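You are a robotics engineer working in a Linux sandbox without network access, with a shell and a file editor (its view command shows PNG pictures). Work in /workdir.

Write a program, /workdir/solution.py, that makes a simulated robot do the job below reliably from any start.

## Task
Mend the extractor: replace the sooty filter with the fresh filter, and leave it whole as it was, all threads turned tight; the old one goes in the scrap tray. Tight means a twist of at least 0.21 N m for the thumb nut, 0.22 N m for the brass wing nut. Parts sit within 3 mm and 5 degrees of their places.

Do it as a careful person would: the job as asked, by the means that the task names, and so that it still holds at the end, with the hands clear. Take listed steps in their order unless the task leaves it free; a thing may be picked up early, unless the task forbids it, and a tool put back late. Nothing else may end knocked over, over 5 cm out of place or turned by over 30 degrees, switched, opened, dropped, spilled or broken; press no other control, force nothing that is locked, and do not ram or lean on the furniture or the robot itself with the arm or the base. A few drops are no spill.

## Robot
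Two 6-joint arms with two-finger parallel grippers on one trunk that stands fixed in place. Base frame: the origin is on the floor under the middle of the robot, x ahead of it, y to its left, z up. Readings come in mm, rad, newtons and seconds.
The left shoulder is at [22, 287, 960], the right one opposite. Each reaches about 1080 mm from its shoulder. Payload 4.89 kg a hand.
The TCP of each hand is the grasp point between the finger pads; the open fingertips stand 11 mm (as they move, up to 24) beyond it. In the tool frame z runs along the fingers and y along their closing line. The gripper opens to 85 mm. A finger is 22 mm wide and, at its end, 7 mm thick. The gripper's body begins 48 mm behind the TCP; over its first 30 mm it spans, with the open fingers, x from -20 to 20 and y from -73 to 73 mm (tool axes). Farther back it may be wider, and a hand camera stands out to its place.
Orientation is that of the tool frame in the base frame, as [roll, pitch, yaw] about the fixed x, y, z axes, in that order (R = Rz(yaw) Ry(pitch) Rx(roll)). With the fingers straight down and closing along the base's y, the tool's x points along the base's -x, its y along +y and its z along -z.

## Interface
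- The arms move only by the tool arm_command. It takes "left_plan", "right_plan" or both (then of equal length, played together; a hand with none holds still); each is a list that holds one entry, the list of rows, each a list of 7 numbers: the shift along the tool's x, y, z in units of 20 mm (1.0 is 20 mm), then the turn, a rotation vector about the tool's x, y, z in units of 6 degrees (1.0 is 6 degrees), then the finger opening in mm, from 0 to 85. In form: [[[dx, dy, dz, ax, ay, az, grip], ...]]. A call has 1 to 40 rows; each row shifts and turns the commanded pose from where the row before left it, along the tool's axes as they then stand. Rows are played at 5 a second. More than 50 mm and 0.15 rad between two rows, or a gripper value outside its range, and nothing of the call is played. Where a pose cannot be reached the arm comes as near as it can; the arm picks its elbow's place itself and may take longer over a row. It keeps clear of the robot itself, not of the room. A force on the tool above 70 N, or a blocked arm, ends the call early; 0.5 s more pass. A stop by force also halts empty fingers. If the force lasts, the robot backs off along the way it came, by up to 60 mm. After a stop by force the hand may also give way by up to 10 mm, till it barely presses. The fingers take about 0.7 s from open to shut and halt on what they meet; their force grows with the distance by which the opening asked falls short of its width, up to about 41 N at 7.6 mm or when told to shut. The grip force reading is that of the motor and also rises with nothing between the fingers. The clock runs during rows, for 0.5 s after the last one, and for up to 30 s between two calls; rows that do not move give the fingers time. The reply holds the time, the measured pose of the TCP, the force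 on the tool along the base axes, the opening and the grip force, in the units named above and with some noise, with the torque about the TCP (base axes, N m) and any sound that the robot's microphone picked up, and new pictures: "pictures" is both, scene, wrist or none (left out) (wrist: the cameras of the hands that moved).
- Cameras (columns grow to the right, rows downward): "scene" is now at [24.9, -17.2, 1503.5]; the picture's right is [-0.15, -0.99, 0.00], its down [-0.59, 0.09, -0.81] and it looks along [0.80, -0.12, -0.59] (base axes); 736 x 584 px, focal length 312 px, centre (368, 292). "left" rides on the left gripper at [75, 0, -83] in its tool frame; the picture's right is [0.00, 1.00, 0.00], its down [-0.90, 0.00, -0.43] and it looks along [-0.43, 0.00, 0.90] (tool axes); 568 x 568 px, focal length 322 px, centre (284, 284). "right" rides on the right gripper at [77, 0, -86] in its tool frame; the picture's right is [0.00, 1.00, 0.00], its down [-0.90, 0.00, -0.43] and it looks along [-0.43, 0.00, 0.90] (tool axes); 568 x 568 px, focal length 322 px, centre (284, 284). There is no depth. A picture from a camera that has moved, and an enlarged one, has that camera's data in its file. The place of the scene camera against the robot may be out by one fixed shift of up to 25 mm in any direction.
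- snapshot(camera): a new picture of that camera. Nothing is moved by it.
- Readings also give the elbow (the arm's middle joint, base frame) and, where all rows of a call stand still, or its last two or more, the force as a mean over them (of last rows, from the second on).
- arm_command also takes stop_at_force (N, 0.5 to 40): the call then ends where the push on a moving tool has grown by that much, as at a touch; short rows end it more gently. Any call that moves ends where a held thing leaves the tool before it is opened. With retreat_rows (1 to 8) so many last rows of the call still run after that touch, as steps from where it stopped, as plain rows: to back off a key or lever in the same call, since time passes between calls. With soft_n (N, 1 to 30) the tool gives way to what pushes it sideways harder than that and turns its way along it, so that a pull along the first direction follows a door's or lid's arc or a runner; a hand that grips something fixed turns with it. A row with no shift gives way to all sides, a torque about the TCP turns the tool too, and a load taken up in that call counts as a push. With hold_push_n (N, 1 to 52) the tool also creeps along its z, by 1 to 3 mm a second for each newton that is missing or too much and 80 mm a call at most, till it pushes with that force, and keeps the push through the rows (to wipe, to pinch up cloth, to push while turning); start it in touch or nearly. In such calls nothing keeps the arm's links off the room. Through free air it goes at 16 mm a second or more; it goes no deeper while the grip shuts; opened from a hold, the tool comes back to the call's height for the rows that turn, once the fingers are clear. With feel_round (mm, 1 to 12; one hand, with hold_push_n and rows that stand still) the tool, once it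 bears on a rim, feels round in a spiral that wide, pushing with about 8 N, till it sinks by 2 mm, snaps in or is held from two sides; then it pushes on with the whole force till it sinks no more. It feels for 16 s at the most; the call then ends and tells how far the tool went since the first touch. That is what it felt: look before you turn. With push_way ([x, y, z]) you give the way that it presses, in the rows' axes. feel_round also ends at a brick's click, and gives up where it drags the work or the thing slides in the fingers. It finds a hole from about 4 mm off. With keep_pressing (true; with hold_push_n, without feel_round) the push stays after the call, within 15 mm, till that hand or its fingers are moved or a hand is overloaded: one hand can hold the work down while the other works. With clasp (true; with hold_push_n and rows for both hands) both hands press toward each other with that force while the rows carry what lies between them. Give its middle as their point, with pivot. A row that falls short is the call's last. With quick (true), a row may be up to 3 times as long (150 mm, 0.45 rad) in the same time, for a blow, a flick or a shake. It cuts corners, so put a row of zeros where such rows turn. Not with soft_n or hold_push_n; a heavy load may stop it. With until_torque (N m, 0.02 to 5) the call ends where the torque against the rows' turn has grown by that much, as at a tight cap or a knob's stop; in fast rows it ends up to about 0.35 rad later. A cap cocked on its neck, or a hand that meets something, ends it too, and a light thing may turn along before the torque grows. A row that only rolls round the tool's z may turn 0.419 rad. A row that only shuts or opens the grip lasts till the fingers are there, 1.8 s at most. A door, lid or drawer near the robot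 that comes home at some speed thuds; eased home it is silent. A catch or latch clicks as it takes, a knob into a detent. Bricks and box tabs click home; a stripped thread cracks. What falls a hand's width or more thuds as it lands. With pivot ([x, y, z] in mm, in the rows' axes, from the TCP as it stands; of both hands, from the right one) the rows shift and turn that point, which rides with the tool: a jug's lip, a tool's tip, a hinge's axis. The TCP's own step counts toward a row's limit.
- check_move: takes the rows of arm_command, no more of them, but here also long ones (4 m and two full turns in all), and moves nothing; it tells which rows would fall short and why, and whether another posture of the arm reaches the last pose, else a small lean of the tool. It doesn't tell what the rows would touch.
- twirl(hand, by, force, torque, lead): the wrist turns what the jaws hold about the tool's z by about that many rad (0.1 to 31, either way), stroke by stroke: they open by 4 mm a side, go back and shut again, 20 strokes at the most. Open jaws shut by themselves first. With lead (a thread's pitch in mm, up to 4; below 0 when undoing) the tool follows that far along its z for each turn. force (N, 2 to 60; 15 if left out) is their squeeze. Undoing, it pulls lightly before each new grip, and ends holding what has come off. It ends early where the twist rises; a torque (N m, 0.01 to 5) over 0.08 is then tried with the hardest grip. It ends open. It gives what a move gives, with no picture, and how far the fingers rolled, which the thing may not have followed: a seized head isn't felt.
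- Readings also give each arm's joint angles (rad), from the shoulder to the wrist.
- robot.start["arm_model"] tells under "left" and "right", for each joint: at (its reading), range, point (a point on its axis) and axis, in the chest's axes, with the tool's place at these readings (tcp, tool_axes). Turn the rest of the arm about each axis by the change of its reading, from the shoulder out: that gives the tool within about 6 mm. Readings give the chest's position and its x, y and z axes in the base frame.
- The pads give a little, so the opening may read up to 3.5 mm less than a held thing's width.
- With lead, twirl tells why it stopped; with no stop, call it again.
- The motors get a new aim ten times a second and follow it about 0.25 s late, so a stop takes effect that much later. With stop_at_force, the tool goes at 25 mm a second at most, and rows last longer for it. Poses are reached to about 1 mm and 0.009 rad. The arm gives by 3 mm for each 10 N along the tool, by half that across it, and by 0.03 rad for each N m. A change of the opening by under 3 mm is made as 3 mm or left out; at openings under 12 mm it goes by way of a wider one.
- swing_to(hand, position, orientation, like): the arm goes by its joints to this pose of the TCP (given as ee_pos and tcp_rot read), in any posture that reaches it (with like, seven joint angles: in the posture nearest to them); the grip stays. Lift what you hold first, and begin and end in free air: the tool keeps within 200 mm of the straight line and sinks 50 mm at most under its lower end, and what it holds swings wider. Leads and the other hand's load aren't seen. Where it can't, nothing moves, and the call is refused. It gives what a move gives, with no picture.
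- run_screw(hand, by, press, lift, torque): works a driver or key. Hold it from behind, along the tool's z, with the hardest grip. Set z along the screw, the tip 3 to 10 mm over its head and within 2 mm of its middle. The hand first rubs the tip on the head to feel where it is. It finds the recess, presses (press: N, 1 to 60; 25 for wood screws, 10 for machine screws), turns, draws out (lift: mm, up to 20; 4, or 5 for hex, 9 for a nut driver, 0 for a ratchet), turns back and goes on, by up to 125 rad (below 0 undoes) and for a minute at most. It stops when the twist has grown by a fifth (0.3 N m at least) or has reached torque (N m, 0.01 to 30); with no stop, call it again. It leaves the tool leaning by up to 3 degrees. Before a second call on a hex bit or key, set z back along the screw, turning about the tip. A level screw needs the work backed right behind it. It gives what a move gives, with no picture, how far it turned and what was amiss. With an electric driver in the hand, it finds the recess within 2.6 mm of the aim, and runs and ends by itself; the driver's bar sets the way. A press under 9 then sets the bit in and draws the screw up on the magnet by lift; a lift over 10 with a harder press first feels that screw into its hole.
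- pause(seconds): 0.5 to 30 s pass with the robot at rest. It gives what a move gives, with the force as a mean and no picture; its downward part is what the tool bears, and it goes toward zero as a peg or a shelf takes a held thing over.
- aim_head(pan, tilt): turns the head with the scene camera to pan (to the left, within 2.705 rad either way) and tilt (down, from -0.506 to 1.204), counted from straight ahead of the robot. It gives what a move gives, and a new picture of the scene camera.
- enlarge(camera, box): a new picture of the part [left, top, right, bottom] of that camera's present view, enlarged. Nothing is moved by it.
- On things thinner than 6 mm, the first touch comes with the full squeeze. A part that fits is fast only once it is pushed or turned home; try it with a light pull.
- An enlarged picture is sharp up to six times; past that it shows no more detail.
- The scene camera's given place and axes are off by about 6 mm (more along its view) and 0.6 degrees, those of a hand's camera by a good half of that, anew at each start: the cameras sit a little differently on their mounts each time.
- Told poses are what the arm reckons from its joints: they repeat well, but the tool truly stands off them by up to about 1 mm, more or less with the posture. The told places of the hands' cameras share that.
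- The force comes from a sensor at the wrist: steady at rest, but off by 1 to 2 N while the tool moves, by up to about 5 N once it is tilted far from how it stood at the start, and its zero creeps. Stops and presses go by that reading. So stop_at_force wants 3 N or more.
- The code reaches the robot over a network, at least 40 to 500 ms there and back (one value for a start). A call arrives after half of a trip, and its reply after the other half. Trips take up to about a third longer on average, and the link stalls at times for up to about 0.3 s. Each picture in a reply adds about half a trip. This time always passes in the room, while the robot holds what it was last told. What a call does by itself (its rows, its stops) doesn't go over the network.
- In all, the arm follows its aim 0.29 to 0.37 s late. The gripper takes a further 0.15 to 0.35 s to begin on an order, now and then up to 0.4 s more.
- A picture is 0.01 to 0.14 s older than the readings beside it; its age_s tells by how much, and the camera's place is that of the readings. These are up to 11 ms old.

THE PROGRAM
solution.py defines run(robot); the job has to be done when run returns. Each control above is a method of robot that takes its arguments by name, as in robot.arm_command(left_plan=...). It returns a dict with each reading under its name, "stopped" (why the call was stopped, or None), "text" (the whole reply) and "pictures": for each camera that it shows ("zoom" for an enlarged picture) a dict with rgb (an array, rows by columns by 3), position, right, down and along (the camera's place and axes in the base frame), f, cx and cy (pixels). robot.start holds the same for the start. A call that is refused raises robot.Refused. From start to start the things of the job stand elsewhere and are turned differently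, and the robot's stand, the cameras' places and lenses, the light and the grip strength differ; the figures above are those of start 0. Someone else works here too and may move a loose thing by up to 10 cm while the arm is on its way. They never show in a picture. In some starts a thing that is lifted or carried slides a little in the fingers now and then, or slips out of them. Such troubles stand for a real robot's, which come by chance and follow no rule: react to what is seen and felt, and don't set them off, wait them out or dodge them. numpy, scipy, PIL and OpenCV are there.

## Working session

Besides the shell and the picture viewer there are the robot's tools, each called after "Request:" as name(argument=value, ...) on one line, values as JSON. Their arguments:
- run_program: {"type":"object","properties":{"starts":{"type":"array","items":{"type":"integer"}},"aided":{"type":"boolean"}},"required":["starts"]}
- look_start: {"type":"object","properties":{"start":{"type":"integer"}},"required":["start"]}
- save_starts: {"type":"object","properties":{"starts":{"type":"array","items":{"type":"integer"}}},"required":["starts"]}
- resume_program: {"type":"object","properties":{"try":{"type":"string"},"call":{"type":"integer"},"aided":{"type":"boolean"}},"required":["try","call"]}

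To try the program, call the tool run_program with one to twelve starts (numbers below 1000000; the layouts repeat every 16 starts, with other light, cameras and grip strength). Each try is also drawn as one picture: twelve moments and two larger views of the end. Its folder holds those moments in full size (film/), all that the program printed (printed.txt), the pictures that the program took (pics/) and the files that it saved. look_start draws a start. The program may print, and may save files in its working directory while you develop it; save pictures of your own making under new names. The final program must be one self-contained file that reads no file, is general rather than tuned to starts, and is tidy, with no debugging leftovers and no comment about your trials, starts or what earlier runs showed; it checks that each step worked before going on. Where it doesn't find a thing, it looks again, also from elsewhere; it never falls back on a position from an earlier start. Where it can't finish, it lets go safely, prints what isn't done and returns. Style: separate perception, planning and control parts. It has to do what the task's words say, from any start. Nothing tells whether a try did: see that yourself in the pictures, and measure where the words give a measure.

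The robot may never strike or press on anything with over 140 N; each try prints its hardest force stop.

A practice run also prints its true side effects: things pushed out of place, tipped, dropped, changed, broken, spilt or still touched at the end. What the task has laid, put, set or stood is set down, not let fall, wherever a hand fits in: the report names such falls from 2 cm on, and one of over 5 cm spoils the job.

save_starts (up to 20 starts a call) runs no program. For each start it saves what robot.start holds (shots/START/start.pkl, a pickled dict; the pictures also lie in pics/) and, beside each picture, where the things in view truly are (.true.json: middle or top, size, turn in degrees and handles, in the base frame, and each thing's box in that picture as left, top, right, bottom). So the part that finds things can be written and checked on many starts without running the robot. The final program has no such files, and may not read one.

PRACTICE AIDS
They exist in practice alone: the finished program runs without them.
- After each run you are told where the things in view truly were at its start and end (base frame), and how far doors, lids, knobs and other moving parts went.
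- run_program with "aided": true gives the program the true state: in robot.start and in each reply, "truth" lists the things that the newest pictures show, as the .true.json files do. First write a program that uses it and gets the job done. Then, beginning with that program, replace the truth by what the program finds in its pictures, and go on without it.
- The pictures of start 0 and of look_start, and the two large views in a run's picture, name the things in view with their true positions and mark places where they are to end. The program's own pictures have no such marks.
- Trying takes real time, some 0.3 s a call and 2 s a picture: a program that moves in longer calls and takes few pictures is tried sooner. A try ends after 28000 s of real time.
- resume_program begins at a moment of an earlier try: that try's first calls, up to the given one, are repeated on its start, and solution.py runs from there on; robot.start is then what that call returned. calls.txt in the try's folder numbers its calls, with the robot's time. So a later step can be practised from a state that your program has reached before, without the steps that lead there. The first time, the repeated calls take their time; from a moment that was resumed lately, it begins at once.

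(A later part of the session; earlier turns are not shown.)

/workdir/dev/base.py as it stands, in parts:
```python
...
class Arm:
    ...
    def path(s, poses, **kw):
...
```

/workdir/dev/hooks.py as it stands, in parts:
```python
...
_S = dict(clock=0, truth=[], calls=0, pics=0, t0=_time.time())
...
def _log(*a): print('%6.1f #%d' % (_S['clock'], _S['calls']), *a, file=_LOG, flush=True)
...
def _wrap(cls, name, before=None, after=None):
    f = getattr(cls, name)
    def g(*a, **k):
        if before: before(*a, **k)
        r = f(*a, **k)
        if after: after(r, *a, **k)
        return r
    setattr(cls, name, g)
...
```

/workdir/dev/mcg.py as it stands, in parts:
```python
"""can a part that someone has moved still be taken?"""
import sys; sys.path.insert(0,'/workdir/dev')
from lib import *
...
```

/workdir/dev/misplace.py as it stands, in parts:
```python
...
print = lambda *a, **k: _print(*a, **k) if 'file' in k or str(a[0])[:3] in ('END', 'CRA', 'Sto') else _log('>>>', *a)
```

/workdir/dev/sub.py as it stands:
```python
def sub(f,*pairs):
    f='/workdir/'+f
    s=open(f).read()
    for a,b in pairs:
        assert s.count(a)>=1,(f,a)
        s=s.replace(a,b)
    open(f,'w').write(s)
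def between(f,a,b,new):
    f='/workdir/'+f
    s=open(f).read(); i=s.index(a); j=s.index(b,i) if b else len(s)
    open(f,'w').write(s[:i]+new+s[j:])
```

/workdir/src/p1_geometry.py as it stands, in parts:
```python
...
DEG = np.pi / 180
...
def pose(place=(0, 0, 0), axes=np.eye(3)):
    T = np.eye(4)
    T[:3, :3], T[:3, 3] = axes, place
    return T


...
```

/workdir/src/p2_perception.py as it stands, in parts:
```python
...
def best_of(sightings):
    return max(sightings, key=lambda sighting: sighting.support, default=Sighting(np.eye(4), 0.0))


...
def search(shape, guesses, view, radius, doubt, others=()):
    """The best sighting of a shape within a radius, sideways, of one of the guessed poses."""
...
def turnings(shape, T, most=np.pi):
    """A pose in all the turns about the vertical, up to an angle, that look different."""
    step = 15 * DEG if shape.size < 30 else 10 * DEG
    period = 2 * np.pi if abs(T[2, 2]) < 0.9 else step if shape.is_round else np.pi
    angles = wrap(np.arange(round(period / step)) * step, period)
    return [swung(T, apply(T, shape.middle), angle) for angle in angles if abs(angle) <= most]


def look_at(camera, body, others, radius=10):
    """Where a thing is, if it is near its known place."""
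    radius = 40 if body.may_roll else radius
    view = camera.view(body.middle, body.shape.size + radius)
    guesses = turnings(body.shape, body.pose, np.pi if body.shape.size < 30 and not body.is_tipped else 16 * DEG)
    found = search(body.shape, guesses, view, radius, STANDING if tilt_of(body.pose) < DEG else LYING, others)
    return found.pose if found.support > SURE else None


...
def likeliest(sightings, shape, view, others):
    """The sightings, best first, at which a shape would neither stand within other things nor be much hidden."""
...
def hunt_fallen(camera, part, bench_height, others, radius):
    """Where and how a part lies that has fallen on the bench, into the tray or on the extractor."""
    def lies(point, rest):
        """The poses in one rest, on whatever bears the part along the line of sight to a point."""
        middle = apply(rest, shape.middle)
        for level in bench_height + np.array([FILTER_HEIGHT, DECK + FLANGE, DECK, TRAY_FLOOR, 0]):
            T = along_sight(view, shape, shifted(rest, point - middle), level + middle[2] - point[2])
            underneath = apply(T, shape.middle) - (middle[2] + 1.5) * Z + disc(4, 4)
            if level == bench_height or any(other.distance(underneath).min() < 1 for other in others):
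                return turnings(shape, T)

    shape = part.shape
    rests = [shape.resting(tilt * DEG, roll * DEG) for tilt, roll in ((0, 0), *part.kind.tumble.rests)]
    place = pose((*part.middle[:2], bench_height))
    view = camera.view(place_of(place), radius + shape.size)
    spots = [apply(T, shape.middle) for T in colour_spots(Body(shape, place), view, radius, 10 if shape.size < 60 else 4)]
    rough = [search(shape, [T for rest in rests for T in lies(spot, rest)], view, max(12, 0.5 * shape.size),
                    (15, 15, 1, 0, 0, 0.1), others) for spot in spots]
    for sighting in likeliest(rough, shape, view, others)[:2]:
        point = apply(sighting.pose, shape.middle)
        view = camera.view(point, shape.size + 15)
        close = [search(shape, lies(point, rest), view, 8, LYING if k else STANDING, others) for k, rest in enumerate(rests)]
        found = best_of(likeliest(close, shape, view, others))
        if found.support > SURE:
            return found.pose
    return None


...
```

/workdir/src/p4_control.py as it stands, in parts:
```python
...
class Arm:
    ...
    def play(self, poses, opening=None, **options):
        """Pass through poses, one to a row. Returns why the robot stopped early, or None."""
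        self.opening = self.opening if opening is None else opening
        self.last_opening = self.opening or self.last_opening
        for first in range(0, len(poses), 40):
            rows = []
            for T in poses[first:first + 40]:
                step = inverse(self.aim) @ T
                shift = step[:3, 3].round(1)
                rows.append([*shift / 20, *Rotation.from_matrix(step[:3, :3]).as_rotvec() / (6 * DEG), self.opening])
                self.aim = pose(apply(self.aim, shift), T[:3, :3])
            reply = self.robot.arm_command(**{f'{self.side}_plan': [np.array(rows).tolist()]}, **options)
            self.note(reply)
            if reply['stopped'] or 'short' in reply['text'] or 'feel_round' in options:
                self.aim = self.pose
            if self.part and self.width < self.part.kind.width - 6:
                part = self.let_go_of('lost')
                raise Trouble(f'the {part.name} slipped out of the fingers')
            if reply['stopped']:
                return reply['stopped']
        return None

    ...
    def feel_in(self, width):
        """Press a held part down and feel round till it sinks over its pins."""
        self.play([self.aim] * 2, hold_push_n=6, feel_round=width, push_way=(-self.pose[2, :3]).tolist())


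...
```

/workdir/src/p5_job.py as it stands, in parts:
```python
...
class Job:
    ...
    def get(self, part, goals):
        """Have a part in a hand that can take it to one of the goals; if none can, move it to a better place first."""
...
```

```bash
cd /workdir; cat > /tmp/e.py <<'EOF'
import sys; sys.path.insert(0,'/workdir/dev')
from sub import sub, between
sub('src/p2_perception.py',
 ("step = 15 * DEG if shape.size < 30 else 10 * DEG","step = 7.5 * DEG if shape.size < 60 else 5 * DEG"),
 ("""        found = best_of(likeliest(close, shape, view, others))
""","""        close[0].support += 0.05  # in doubt, a part is taken to stand upright
        found = best_of(likeliest(close, shape, view, others))
"""),
 ("else 16 * DEG)","else 11 * DEG)"))
sub('src/p4_control.py',
 ("or 'feel_round' in options:","or 'hold_push_n' in options:"),
 ('''        """Press a held part down and feel round till it sinks over its pins."""
        self.play([self.aim] * 2, hold_push_n=6, feel_round=width, push_way=(-self.pose[2, :3]).tolist())
''','''        """Press a held part down; unless it then slides over its pins, feel round till it does."""
        top, down = self.pose[2, 3], (-self.pose[2, :3]).tolist()
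        self.play([self.aim] * 12, hold_push_n=9, push_way=down)
        if self.pose[2, 3] > top - 4:
            self.play([self.aim] * 2, hold_push_n=6, push_way=down, feel_round=width)
'''))
EOF
python /tmp/e.py; cat >> dev/hooks.py <<'EOF'
_wrap(Arm, 'play', lambda s, *a, **k: _S.update(q=s.pose), lambda r, s, *a, **k: _log('  press', (s.pose - _S['q'])[:3, 3], s.force) if k.get('hold_push_n') == 9 else None)
EOF
./build.sh; awk 'length>120' src/*.py | wc -l; awk 'length>120 {print FILENAME":"FNR": "length}' src/*.py | tr '\n' ' '; python -m pyflakes --version 2>/dev/null
```

```text
1945 solution.py
11
src/p2_perception.py:118: 123 src/p2_perception.py:310: 124 src/p2_perception.py:326: 124 src/p2_perception.py:345: 122 src/p2_perception.py:351: 125 src/p2_perception.py:385: 124 src/p3_planning.py:219: 121 src/p3_planning.py:226: 125 src/p4_control.py:71: 121 src/p4_control.py:289: 123 src/p4_control.py:294: 121 
```

Request:
run_program(starts=[209,212,215,219,220,222,223,227], aided=false)

```text
start 209: the program ran to its end; ended at 1999 s after 773 calls; force stops 0; side effects: none; picture: runs/044_start209/film.png
truly, at the start (base frame, mm): fresh filter middle [642.0, -129.0, 942.0], turned -119.0 degrees; intake cowl middle [698.0, 33.0, 1062.0], turned -45.0 degrees; brass wing nut middle [639.0, 92.0, 990.0], turned -45.0 degrees; brass wing nut middle [757.0, -26.0, 990.0], turned -45.0 degrees; fume scrap top [546.0, 185.0, 904.0], turned -45.0 degrees
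truly, at the end (base frame, mm): fresh filter middle [697.0, 33.0, 1018.0], turned -104.0 degrees; intake cowl middle [697.0, 33.0, 1062.0], turned -45.0 degrees; brass wing nut middle [639.0, 92.0, 990.0], turned -37.0 degrees; brass wing nut middle [756.0, -26.0, 990.0], turned -158.0 degrees; sooty filter middle [547.0, 186.0, 946.0], turned -46.0 degrees; fume scrap top [546.0, 185.0, 904.0], turned -45.0 degrees
truly, parts that move: left workbench drawer slides from 0 (shut) to 415 (open) mm: 0 at the start, 0 to 0 on the way, 0 at the end
The thumb nut is tight: it bore 0.37 N m.
The left wing nut is tight: it bore 0.42 N m.
The right wing nut is tight: it bore 0.40 N m.
The filter is replaced and the extractor is closed.
END real 1723 pics 166

start 212: the program ran to its end; ended at 2400 s after 1119 calls; force stops 0; side effects: none; picture: runs/044_start212/film.png
truly, at the start (base frame, mm): fresh filter middle [680.0, -147.0, 942.0], turned 133.0 degrees; intake cowl middle [769.0, 33.0, 1062.0], turned -45.0 degrees; brass wing nut middle [710.0, 92.0, 990.0], turned -45.0 degrees; brass wing nut middle [827.0, -26.0, 990.0], turned -45.0 degrees; fume scrap top [617.0, 185.0, 904.0], turned -45.0 degrees; scrap tray middle [617.0, 185.0, 915.0], turned -45.0 degrees
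truly, at the end (base frame, mm): fresh filter middle [767.0, 31.0, 1018.0], turned 147.0 degrees; intake cowl middle [767.0, 32.0, 1062.0], turned -46.0 degrees; brass wing nut middle [710.0, 91.0, 990.0], turned -39.0 degrees; brass wing nut middle [826.0, -28.0, 990.0], turned 99.0 degrees; sooty filter middle [618.0, 186.0, 946.0], turned -46.0 degrees; fume scrap top [617.0, 185.0, 904.0], turned -45.0 degrees
truly, parts that move: left workbench drawer slides from 0 (shut) to 415 (open) mm: 0 at the start, 0 to 0 on the way, 0 at the end
Trying again: the right wing nut slipped out of the fingers.
Trying again: no hand could take the right wing nut straight to its place.
Trying again: the lid slipped out of the fingers.
The thumb nut is tight: it bore 0.38 N m.
The left wing nut is tight: it bore 0.41 N m.
The right wing nut is tight: it bore 0.44 N m.
The filter is replaced and the extractor is closed.
END real 2189 pics 228

start 215: the program ran to its end; ended at 2367 s after 1059 calls; force stops 0; side effects: none; picture: runs/044_start215/film.png
truly, at the start (base frame, mm): fresh filter middle [742.0, -46.0, 942.0], turned -119.0 degrees; intake cowl middle [769.0, 104.0, 1062.0], turned -45.0 degrees; brass wing nut middle [710.0, 162.0, 990.0], turned -45.0 degrees; brass wing nut middle [827.0, 45.0, 990.0], turned -45.0 degrees; fume scrap top [617.0, 256.0, 904.0], turned -45.0 degrees
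truly, at the end (base frame, mm): fresh filter middle [767.0, 101.0, 1018.0], turned -120.0 degrees; intake cowl middle [767.0, 101.0, 1062.0], turned -46.0 degrees; brass wing nut middle [710.0, 161.0, 990.0], turned -25.0 degrees; brass wing nut middle [826.0, 42.0, 990.0], turned 135.0 degrees; sooty filter middle [617.0, 253.0, 946.0], turned -31.0 degrees; fume scrap top [617.0, 256.0, 904.0], turned -45.0 degrees
truly, parts that move: left workbench drawer slides from 0 (shut) to 415 (open) mm: 0 at the start, 0 to 0 on the way, 0 at the end
The thumb nut is tight: it bore 0.39 N m.
The left wing nut is tight: it bore 0.42 N m.
The right wing nut is tight: it bore 0.43 N m.
The filter is replaced and the extractor is closed.
END real 2180 pics 204

start 219: the program ran to its end; ended at 2210 s after 893 calls; force stops 0; side effects: none; picture: runs/044_start219/film.png
truly, at the start (base frame, mm): fresh filter middle [838.0, -162.0, 942.0], turned -118.0 degrees; intake cowl middle [769.0, 33.0, 1062.0], turned -45.0 degrees; brass wing nut middle [710.0, 92.0, 990.0], turned -45.0 degrees; brass wing nut middle [827.0, -26.0, 990.0], turned -45.0 degrees; fume scrap top [617.0, 185.0, 904.0], turned -45.0 degrees; scrap tray middle [617.0, 185.0, 915.0], turned -45.0 degrees
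truly, at the end (base frame, mm): intake cowl middle [768.0, 31.0, 1062.0], turned -46.0 degrees; brass wing nut middle [711.0, 91.0, 990.0], turned -29.0 degrees; brass wing nut middle [827.0, -28.0, 990.0], turned 96.0 degrees; sooty filter middle [616.0, 185.0, 946.0], turned -46.0 degrees; fume scrap top [617.0, 185.0, 904.0], turned -45.0 degrees
truly, parts that move: left workbench drawer slides from 0 (shut) to 415 (open) mm: 0 at the start, 0 to 0 on the way, 0 at the end
Trying again: the sooty filter slipped out of the fingers.
The thumb nut is tight: it bore 0.39 N m.
The left wing nut is tight: it bore 0.50 N m.
The right wing nut is tight: it bore 0.42 N m.
The filter is replaced and the extractor is closed.
END real 1996 pics 196

start 220: the program ran to its end; ended at 1743 s after 764 calls; force stops 0; side effects: none; picture: runs/044_start220/film.png
truly, at the start (base frame, mm): fresh filter middle [833.0, -182.0, 942.0], turned 55.0 degrees; intake cowl middle [698.0, -38.0, 1062.0], turned -45.0 degrees; brass wing nut middle [639.0, 21.0, 990.0], turned -45.0 degrees; brass wing nut middle [757.0, -96.0, 990.0], turned -45.0 degrees; fume scrap top [546.0, 114.0, 904.0], turned -45.0 degrees; scrap tray middle [546.0, 114.0, 915.0], turned -45.0 degrees
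truly, at the end (base frame, mm): intake cowl middle [698.0, -38.0, 1062.0], turned -45.0 degrees; brass wing nut middle [639.0, 21.0, 990.0], turned -32.0 degrees; brass wing nut middle [756.0, -96.0, 990.0], turned -41.0 degrees; sooty filter middle [545.0, 114.0, 946.0], turned -31.0 degrees; fume scrap top [546.0, 114.0, 904.0], turned -45.0 degrees
truly, parts that move: left workbench drawer slides from 0 (shut) to 415 (open) mm: 0 at the start, 0 to 0 on the way, 0 at the end
The thumb nut is tight: it bore 0.40 N m.
The left wing nut is tight: it bore 0.43 N m.
The right wing nut is tight: it bore 0.43 N m.
The filter is replaced and the extractor is closed.
END real 1537 pics 166

start 222: the program ran to its end; ended at 2423 s after 1007 calls; force stops 0; side effects: none; picture: runs/044_start222/film.png
truly, at the start (base frame, mm): fresh filter middle [925.0, -30.0, 942.0], turned 23.0 degrees; intake cowl middle [733.0, 68.0, 1062.0], turned -45.0 degrees; brass wing nut middle [675.0, 127.0, 990.0], turned -45.0 degrees; brass wing nut middle [792.0, 10.0, 990.0], turned -45.0 degrees; fume scrap top [581.0, 220.0, 904.0], turned -45.0 degrees; scrap tray middle [581.0, 220.0, 915.0], turned -45.0 degrees; leaflet middle [821.0, 361.0, 1020.0], turned -45.0 degrees
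truly, at the end (base frame, mm): intake cowl middle [732.0, 67.0, 1062.0], turned -46.0 degrees; brass wing nut middle [675.0, 126.0, 990.0], turned -23.0 degrees; brass wing nut middle [791.0, 8.0, 990.0], turned -76.0 degrees; sooty filter middle [580.0, 220.0, 946.0], turned -31.0 degrees; fume scrap top [581.0, 220.0, 904.0], turned -45.0 degrees
truly, parts that move: left workbench drawer slides from 0 (shut) to 415 (open) mm: 0 at the start, 0 to 0 on the way, 0 at the end
The thumb nut is tight: it bore 0.37 N m.
The left wing nut is tight: it bore 0.48 N m.
The right wing nut is tight: it bore 0.41 N m.
The filter is replaced and the extractor is closed.
END real 2188 pics 196

start 223: the program ran to its end; ended at 1822 s after 774 calls; force stops 0; side effects: none; picture: runs/044_start223/film.png
truly, at the start (base frame, mm): fresh filter middle [597.0, -96.0, 942.0], turned -165.0 degrees; intake cowl middle [698.0, 33.0, 1062.0], turned -45.0 degrees; brass wing nut middle [639.0, 92.0, 990.0], turned -45.0 degrees; brass wing nut middle [757.0, -26.0, 990.0], turned -45.0 degrees; fume scrap top [546.0, 185.0, 904.0], turned -45.0 degrees; scrap tray middle [546.0, 185.0, 915.0], turned -45.0 degrees; extractor housing middle [698.0, 33.0, 995.0], turned -45.0 degrees
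truly, at the end (base frame, mm): fresh filter middle [697.0, 33.0, 1018.0], turned -151.0 degrees; intake cowl middle [697.0, 33.0, 1062.0], turned -46.0 degrees; brass wing nut middle [639.0, 92.0, 990.0], turned -43.0 degrees; brass wing nut middle [756.0, -26.0, 990.0], turned -163.0 degrees; sooty filter middle [546.0, 185.0, 946.0], turned -45.0 degrees; fume scrap top [546.0, 185.0, 904.0], turned -45.0 degrees
truly, parts that move: left workbench drawer slides from 0 (shut) to 415 (open) mm: 0 at the start, 0 to 0 on the way, 0 at the end
The thumb nut is tight: it bore 0.37 N m.
The left wing nut is tight: it bore 0.42 N m.
The right wing nut is tight: it bore 0.44 N m.
The filter is replaced and the extractor is closed.
END real 1658 pics 170

start 227: the program ran to its end; ended at 2551 s after 900 calls; force stops 0; side effects: none; picture: runs/044_start227/film.png
truly, at the start (base frame, mm): fresh filter middle [813.0, -158.0, 942.0], turned -70.0 degrees; intake cowl middle [769.0, 33.0, 1062.0], turned -45.0 degrees; brass wing nut middle [710.0, 92.0, 990.0], turned -45.0 degrees; brass wing nut middle [827.0, -26.0, 990.0], turned -45.0 degrees; fume scrap top [617.0, 185.0, 904.0], turned -45.0 degrees; scrap tray middle [617.0, 185.0, 915.0], turned -45.0 degrees
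truly, at the end (base frame, mm): fresh filter middle [768.0, 30.0, 1018.0], turned -55.0 degrees; intake cowl middle [768.0, 30.0, 1062.0], turned -46.0 degrees; brass wing nut middle [711.0, 91.0, 990.0], turned -39.0 degrees; brass wing nut middle [826.0, -29.0, 990.0], turned -92.0 degrees; sooty filter middle [618.0, 186.0, 946.0], turned -49.0 degrees; fume scrap top [617.0, 185.0, 904.0], turned -45.0 degrees
truly, parts that move: left workbench drawer slides from 0 (shut) to 415 (open) mm: 0 at the start, 0 to 0 on the way, 0 at the end
The thumb nut is tight: it bore 0.37 N m.
Trying again: the cowl slipped out of the fingers.
The left wing nut is tight: it bore 0.47 N m.
The right wing nut is tight: it bore 0.48 N m.
The filter is replaced and the extractor is closed.
END real 2168 pics 197
```

```bash
cd /workdir; for r in runs/044_start*; do echo ${r#*_} $(grep "===\|FEEL\|lower\|press" $r/log.txt | sed -n '/fit fresh/,$p' | awk '{if($3=="===")printf "| %s ", substr($5,1,5); else if($3=="lower") printf "%s ", $5; else if($3=="press") {s=$0; sub(/.*press /,"",s); sub(/\].*/,"]",s); printf "P%s ", s} else {s=$0; sub(/.*moved/,"",s); sub(/ w .*/,"",s); printf "F%s ", s}}'); done; grep -h "LOCATED" runs/044_*/log.txt | cut -c1-140; for s in 212 215 219 222 227; do echo $s; grep "nips" runs/044_start$s/log.txt | tail -2 | cut -c14-200; done
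```

```text
start209 | fresh 1.5 | lid 0.4 | thumb 9.4 P[-0.1 0.1 0. ] F [-0.2 0.1 -0.1] | cowl 2.0 | left 8.6 P[-0.1 0. -0.1] F [-0.4 0.2 -0.2] | right 15.0 P[ 0.3 0. -1.1] F [-0.8 -2.6 -6.7]
start212 | fresh 0.6 | lid 0.2 | thumb 13.8 P[-0.3 0. -0.2] F [ 1.5 0.2 -6.5] | cowl 17.9 P[ 0.3 0.1 -16.7] F [ 0.3 0.1 -16.7] | left 7.7 | right 7.0
start215 | fresh 1.4 | lid 29.9 P[-0.1 -0.2 0. ] F [ 3.1 -0.9 -29.6] | thumb 14.5 P[ 0. -0.3 -0.1] F [ 2.6 0.2 -6.3] | cowl 19.2 P[ 0.3 0.3 -16.5] F [ 0.3 0.3 -16.5] | left 14.1 P[ 0. 0.1 -1. ] F [ 1.9 1.1 -6.6] | right 14.5 P[ 0. -0.2 -0.1] F [-1.5 1.1 -6.4]
start219 | fresh 1.0 | lid 0.7 | thumb 8.4 P[ 0. -0.1 0. ] F [-0.2 -0.2 0. ] | cowl 19.0 P[-0.7 -0.6 -0.1] F [ 0.3 -2.1 -18. ] | left 6.6 | right 6.8
start220 | fresh 0.3 | lid 28.0 P[ 0.4 0.1 -24.5] F [ 0.4 0.1 -24.5] | thumb 14.3 P[-0.6 0.5 -5.5] F [-0.6 0.5 -5.5] | cowl 1.3 | left 6.7 | right 7.6
start222 | fresh 0.5 | lid 29.9 P[-0.2 0. -0.1] F [ 1.3 -1.5 -30.1] | thumb 13.1 P[ 0.4 0. -5.2] F [ 0.4 0. -5.2] | cowl 1.1 | left 7.0 | right 13.2 P[ 0.1 -0.4 -5.5] F [ 0.1 -0.4 -5.5]
start223 | fresh 1.2 | lid 29.6 P[-0.1 0. -0.1] F [ 2.5 -1. -30. ] | thumb 8.7 P[ 0. 0.1 -0.1] F [ 0.2 0.1 -0.4] | cowl 0.6 | left 8.5 P[ 0.4 0.4 -0.1] F [ 0.7 -0.3 0.3] | right 13.9 P[ 0.2 0. -1.1] F [ 0.9 2.7 -7. ]
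start227 | fresh 0.7 | lid 29.9 P[-0.3 0. -0.1] F [ 2.6 1.4 -29.6] | thumb 13.9 P[-0.2 0. -0.1] F [ 1.3 0.6 -6.5] | cowl 1.6 | left 8.7 P[-0.1 0. -0.1] F [-0.3 0.3 -0.2] | right 11.5 P[-0.4 -0.4 -5.9] F [-0.4 -0.4 -5.9]
 490.2 #190 LOCATED right wing nut fallen p56 [ 853.5 -124.1  907.3] y-39 t89 ab [176. -62.   7.] none 0.26 0.77 0.61 0.50 0.43
 552.4 #210 LOCATED right wing nut loose p63 [ 798.1 -278.4  900. ] y-51 t0 ab [ 241. -201.   10.] none 0.81 0.27 0.24 0.28 0.32
1029.7 #393 LOCATED lid loose p102 [ 835.8 -170.5  900.2] y-0 t0 ab [192. -95.   8.] none 0.78 0.43
1014.9 #381 LOCATED sooty filter fallen p94 [769.1  33.6 975.6] y-45 t1 ab [  2.  -1. 117.] none
 865.0 #358 LOCATED lid loose p93 [ 550.4 -133.5  898. ] y0 t0 ab [  17. -222.    6.] none 0.12 0.19 0.61 0.41
1558.2 #539 LOCATED cowl loose p120 [515.1  30.9 900.2] y-45 t0 ab [-177. -182.   87.] none 0.84 0.34 0.37 0.35
212
    nips 0:-17 4:-9 8:-9 12:-6 16:-7 20:-8 24:2 28:4 28:4 -> 0.11
    nips 0:-9 4:-5 8:-5 12:6 16:12 20:19 24:23 28:40 32:41 36:52 -> 0.44
215
    nips 0:17 4:13 8:6 12:4 16:7 20:8 24:6 28:12 32:7 36:19 40:27 44:32 48:36 52:27 56:35 56:13 -> 0.33
    nips 0:54 4:58 -> 0.43
219
   nips 0:7 4:7 8:4 12:4 16:4 20:-3 24:5 28:0 32:-5 36:-1 40:-1 44:5 48:3 52:3 56:9 58:9 -> 0.07
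   nips 0:-6 4:-1 8:8 12:16 16:16 20:13 24:24 28:36 32:28 36:47 40:50 -> 0.42
222
   nips 0:6 4:16 8:11 12:11 16:9 20:5 24:9 28:21 28:16 -> 0.15
    nips 0:12 4:15 8:15 12:-0 16:3 20:12 24:12 28:31 32:43 36:50 -> 0.41
227
   nips 0:-30 4:-30 8:-21 12:-12 16:-13 20:-13 24:-9 28:-4 32:-5 36:-3 40:0 44:6 48:1 52:8 56:5 58:7 -> 0.07
   nips 0:-39 4:-24 8:-26 12:-10 16:-8 20:-1 24:1 28:7 32:12 36:24 40:43 44:45 48:56 -> 0.48
```

View /workdir/runs/044_start212/film.png

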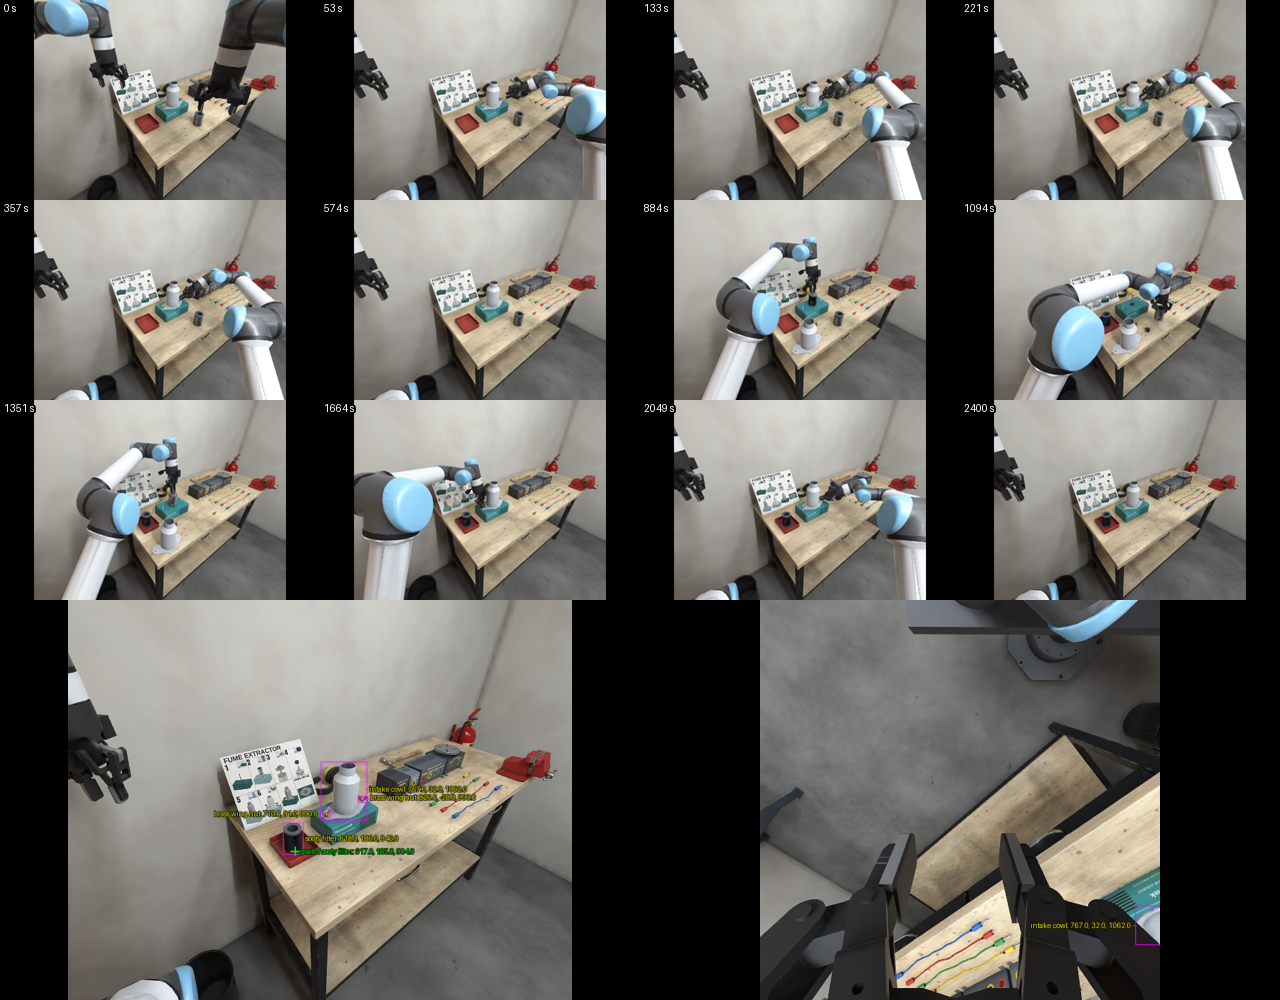

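```bash
cd /workdir; cat > /tmp/t_ang.py <<'EOF'
import re
E={'041':{192:(-37,-53),194:(-33,-45),195:(-29,-77),197:(-36,-155),198:(-30,145),199:(-31,92),200:(-39,-37),201:(-27,-157),202:(-42,-44),205:(-40,30),206:(-8,-78)},
'044':{209:(-37,-158),212:(-39,99),215:(-25,135),219:(-29,96),220:(-32,-41),222:(-23,-76),223:(-43,-163),227:(-39,-92)},
'043':{5:(-30,-158),8:(-31,-37),9:(-35,-39),12:(-42,-157),19:(-33,-93),30:(-24,-90)}}
rows=[]
for r,d in E.items():
    for s,ys in d.items():
        t=open(f'runs/{r}_start{s}/log.txt').read()
        for side,y in zip(('left','right'),ys):
            seg=t.split(f'=== tighten {side} wing')[1].split('=== ')[0]
            pre=seg.split(' window ')[0]
            y0=float(re.findall(r'approach brass wing nut p\d+ sup \S+ \[[^]]*\] y(\S+)',pre)[-1])
            lean=re.search(r' window .* l(\S+)',seg)[1]; tw=re.search(r'it bore (\S+)',seg)[1]
            last=re.findall(r'nips (.*) ->',seg)[-1].split()[-1].split(':')[1]
            rows.append((float(lean),(y0-y+60)%180-60,tw,last,r,s,side))
for row in sorted(rows): print('lean %4.0f past %4.0f tw %s last %s %s %s %s'%row)
EOF
python /tmp/t_ang.py
```

```text
lean  -63 past   23 tw 0.40 last 42 041 195 right
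lean  -63 past   28 tw 0.37 last 51 041 199 right
lean  -63 past   31 tw 0.42 last 50 044 219 right
lean  -63 past   31 tw 0.44 last 52 044 212 right
lean  -63 past   33 tw 0.43 last 58 044 215 right
lean  -63 past   34 tw 0.48 last 56 044 227 right
lean  -63 past   35 tw 0.48 last 62 043 19 right
lean  -63 past   36 tw 0.46 last 53 043 30 right
lean  -55 past   27 tw 0.41 last 50 044 222 right
lean  -55 past   30 tw 0.43 last 46 041 206 right
lean  -30 past   38 tw 0.64 last 101 041 205 right
lean   15 past   21 tw 0.39 last 45 041 192 left
lean   15 past   26 tw 0.41 last 46 044 212 left
lean   15 past   27 tw 0.40 last 46 041 197 left
lean   15 past   27 tw 0.40 last 46 043 9 right
lean   15 past   27 tw 0.41 last 45 043 8 right
lean   15 past   28 tw 0.39 last 41 043 30 left
lean   15 past   28 tw 0.40 last 42 041 205 left
lean   15 past   28 tw 0.41 last 49 041 198 left
lean   15 past   28 tw 0.43 last 50 044 220 left
lean   15 past   29 tw 0.43 last 52 044 220 right
lean   15 past   29 tw 0.44 last 53 041 201 left
lean   15 past   30 tw 0.40 last 49 044 209 right
lean   15 past   30 tw 0.48 last 52 044 222 left
lean   15 past   31 tw 0.40 last 44 043 19 left
lean   15 past   31 tw 0.40 last 47 041 200 left
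lean   15 past   31 tw 0.41 last 51 041 195 left
lean   15 past   31 tw 0.42 last 52 041 194 left
lean   15 past   31 tw 0.42 last 56 044 215 left
lean   15 past   32 tw 0.41 last 47 041 206 left
lean   15 past   32 tw 0.45 last 54 043 9 left
lean   15 past   32 tw 0.46 last 51 041 200 right
lean   15 past   32 tw 0.47 last 56 041 202 right
lean   15 past   32 tw 0.50 last 57 044 219 left
lean   15 past   33 tw 0.40 last 43 041 199 left
lean   15 past   33 tw 0.43 last 59 041 194 right
lean   15 past   33 tw 0.46 last 58 043 5 left
lean   15 past   34 tw 0.42 last 50 044 209 left
lean   15 past   34 tw 0.42 last 57 043 5 right
lean   15 past   34 tw 0.50 last 65 043 12 right
lean   15 past   35 tw 0.44 last 59 044 223 right
lean   15 past   35 tw 0.47 last 61 044 227 left
lean   15 past   35 tw 0.57 last 69 041 201 right
lean   15 past   36 tw 0.45 last 75 041 197 right
lean   15 past   36 tw 0.53 last 61 041 192 right
lean   15 past   41 tw 0.41 last 47 041 202 left
lean   16 past   29 tw 0.41 last 49 041 198 right
lean   16 past   30 tw 0.43 last 48 043 8 left
lean   16 past   34 tw 0.43 last 53 043 12 left
lean   22 past   44 tw 0.42 last 51 044 223 left
```

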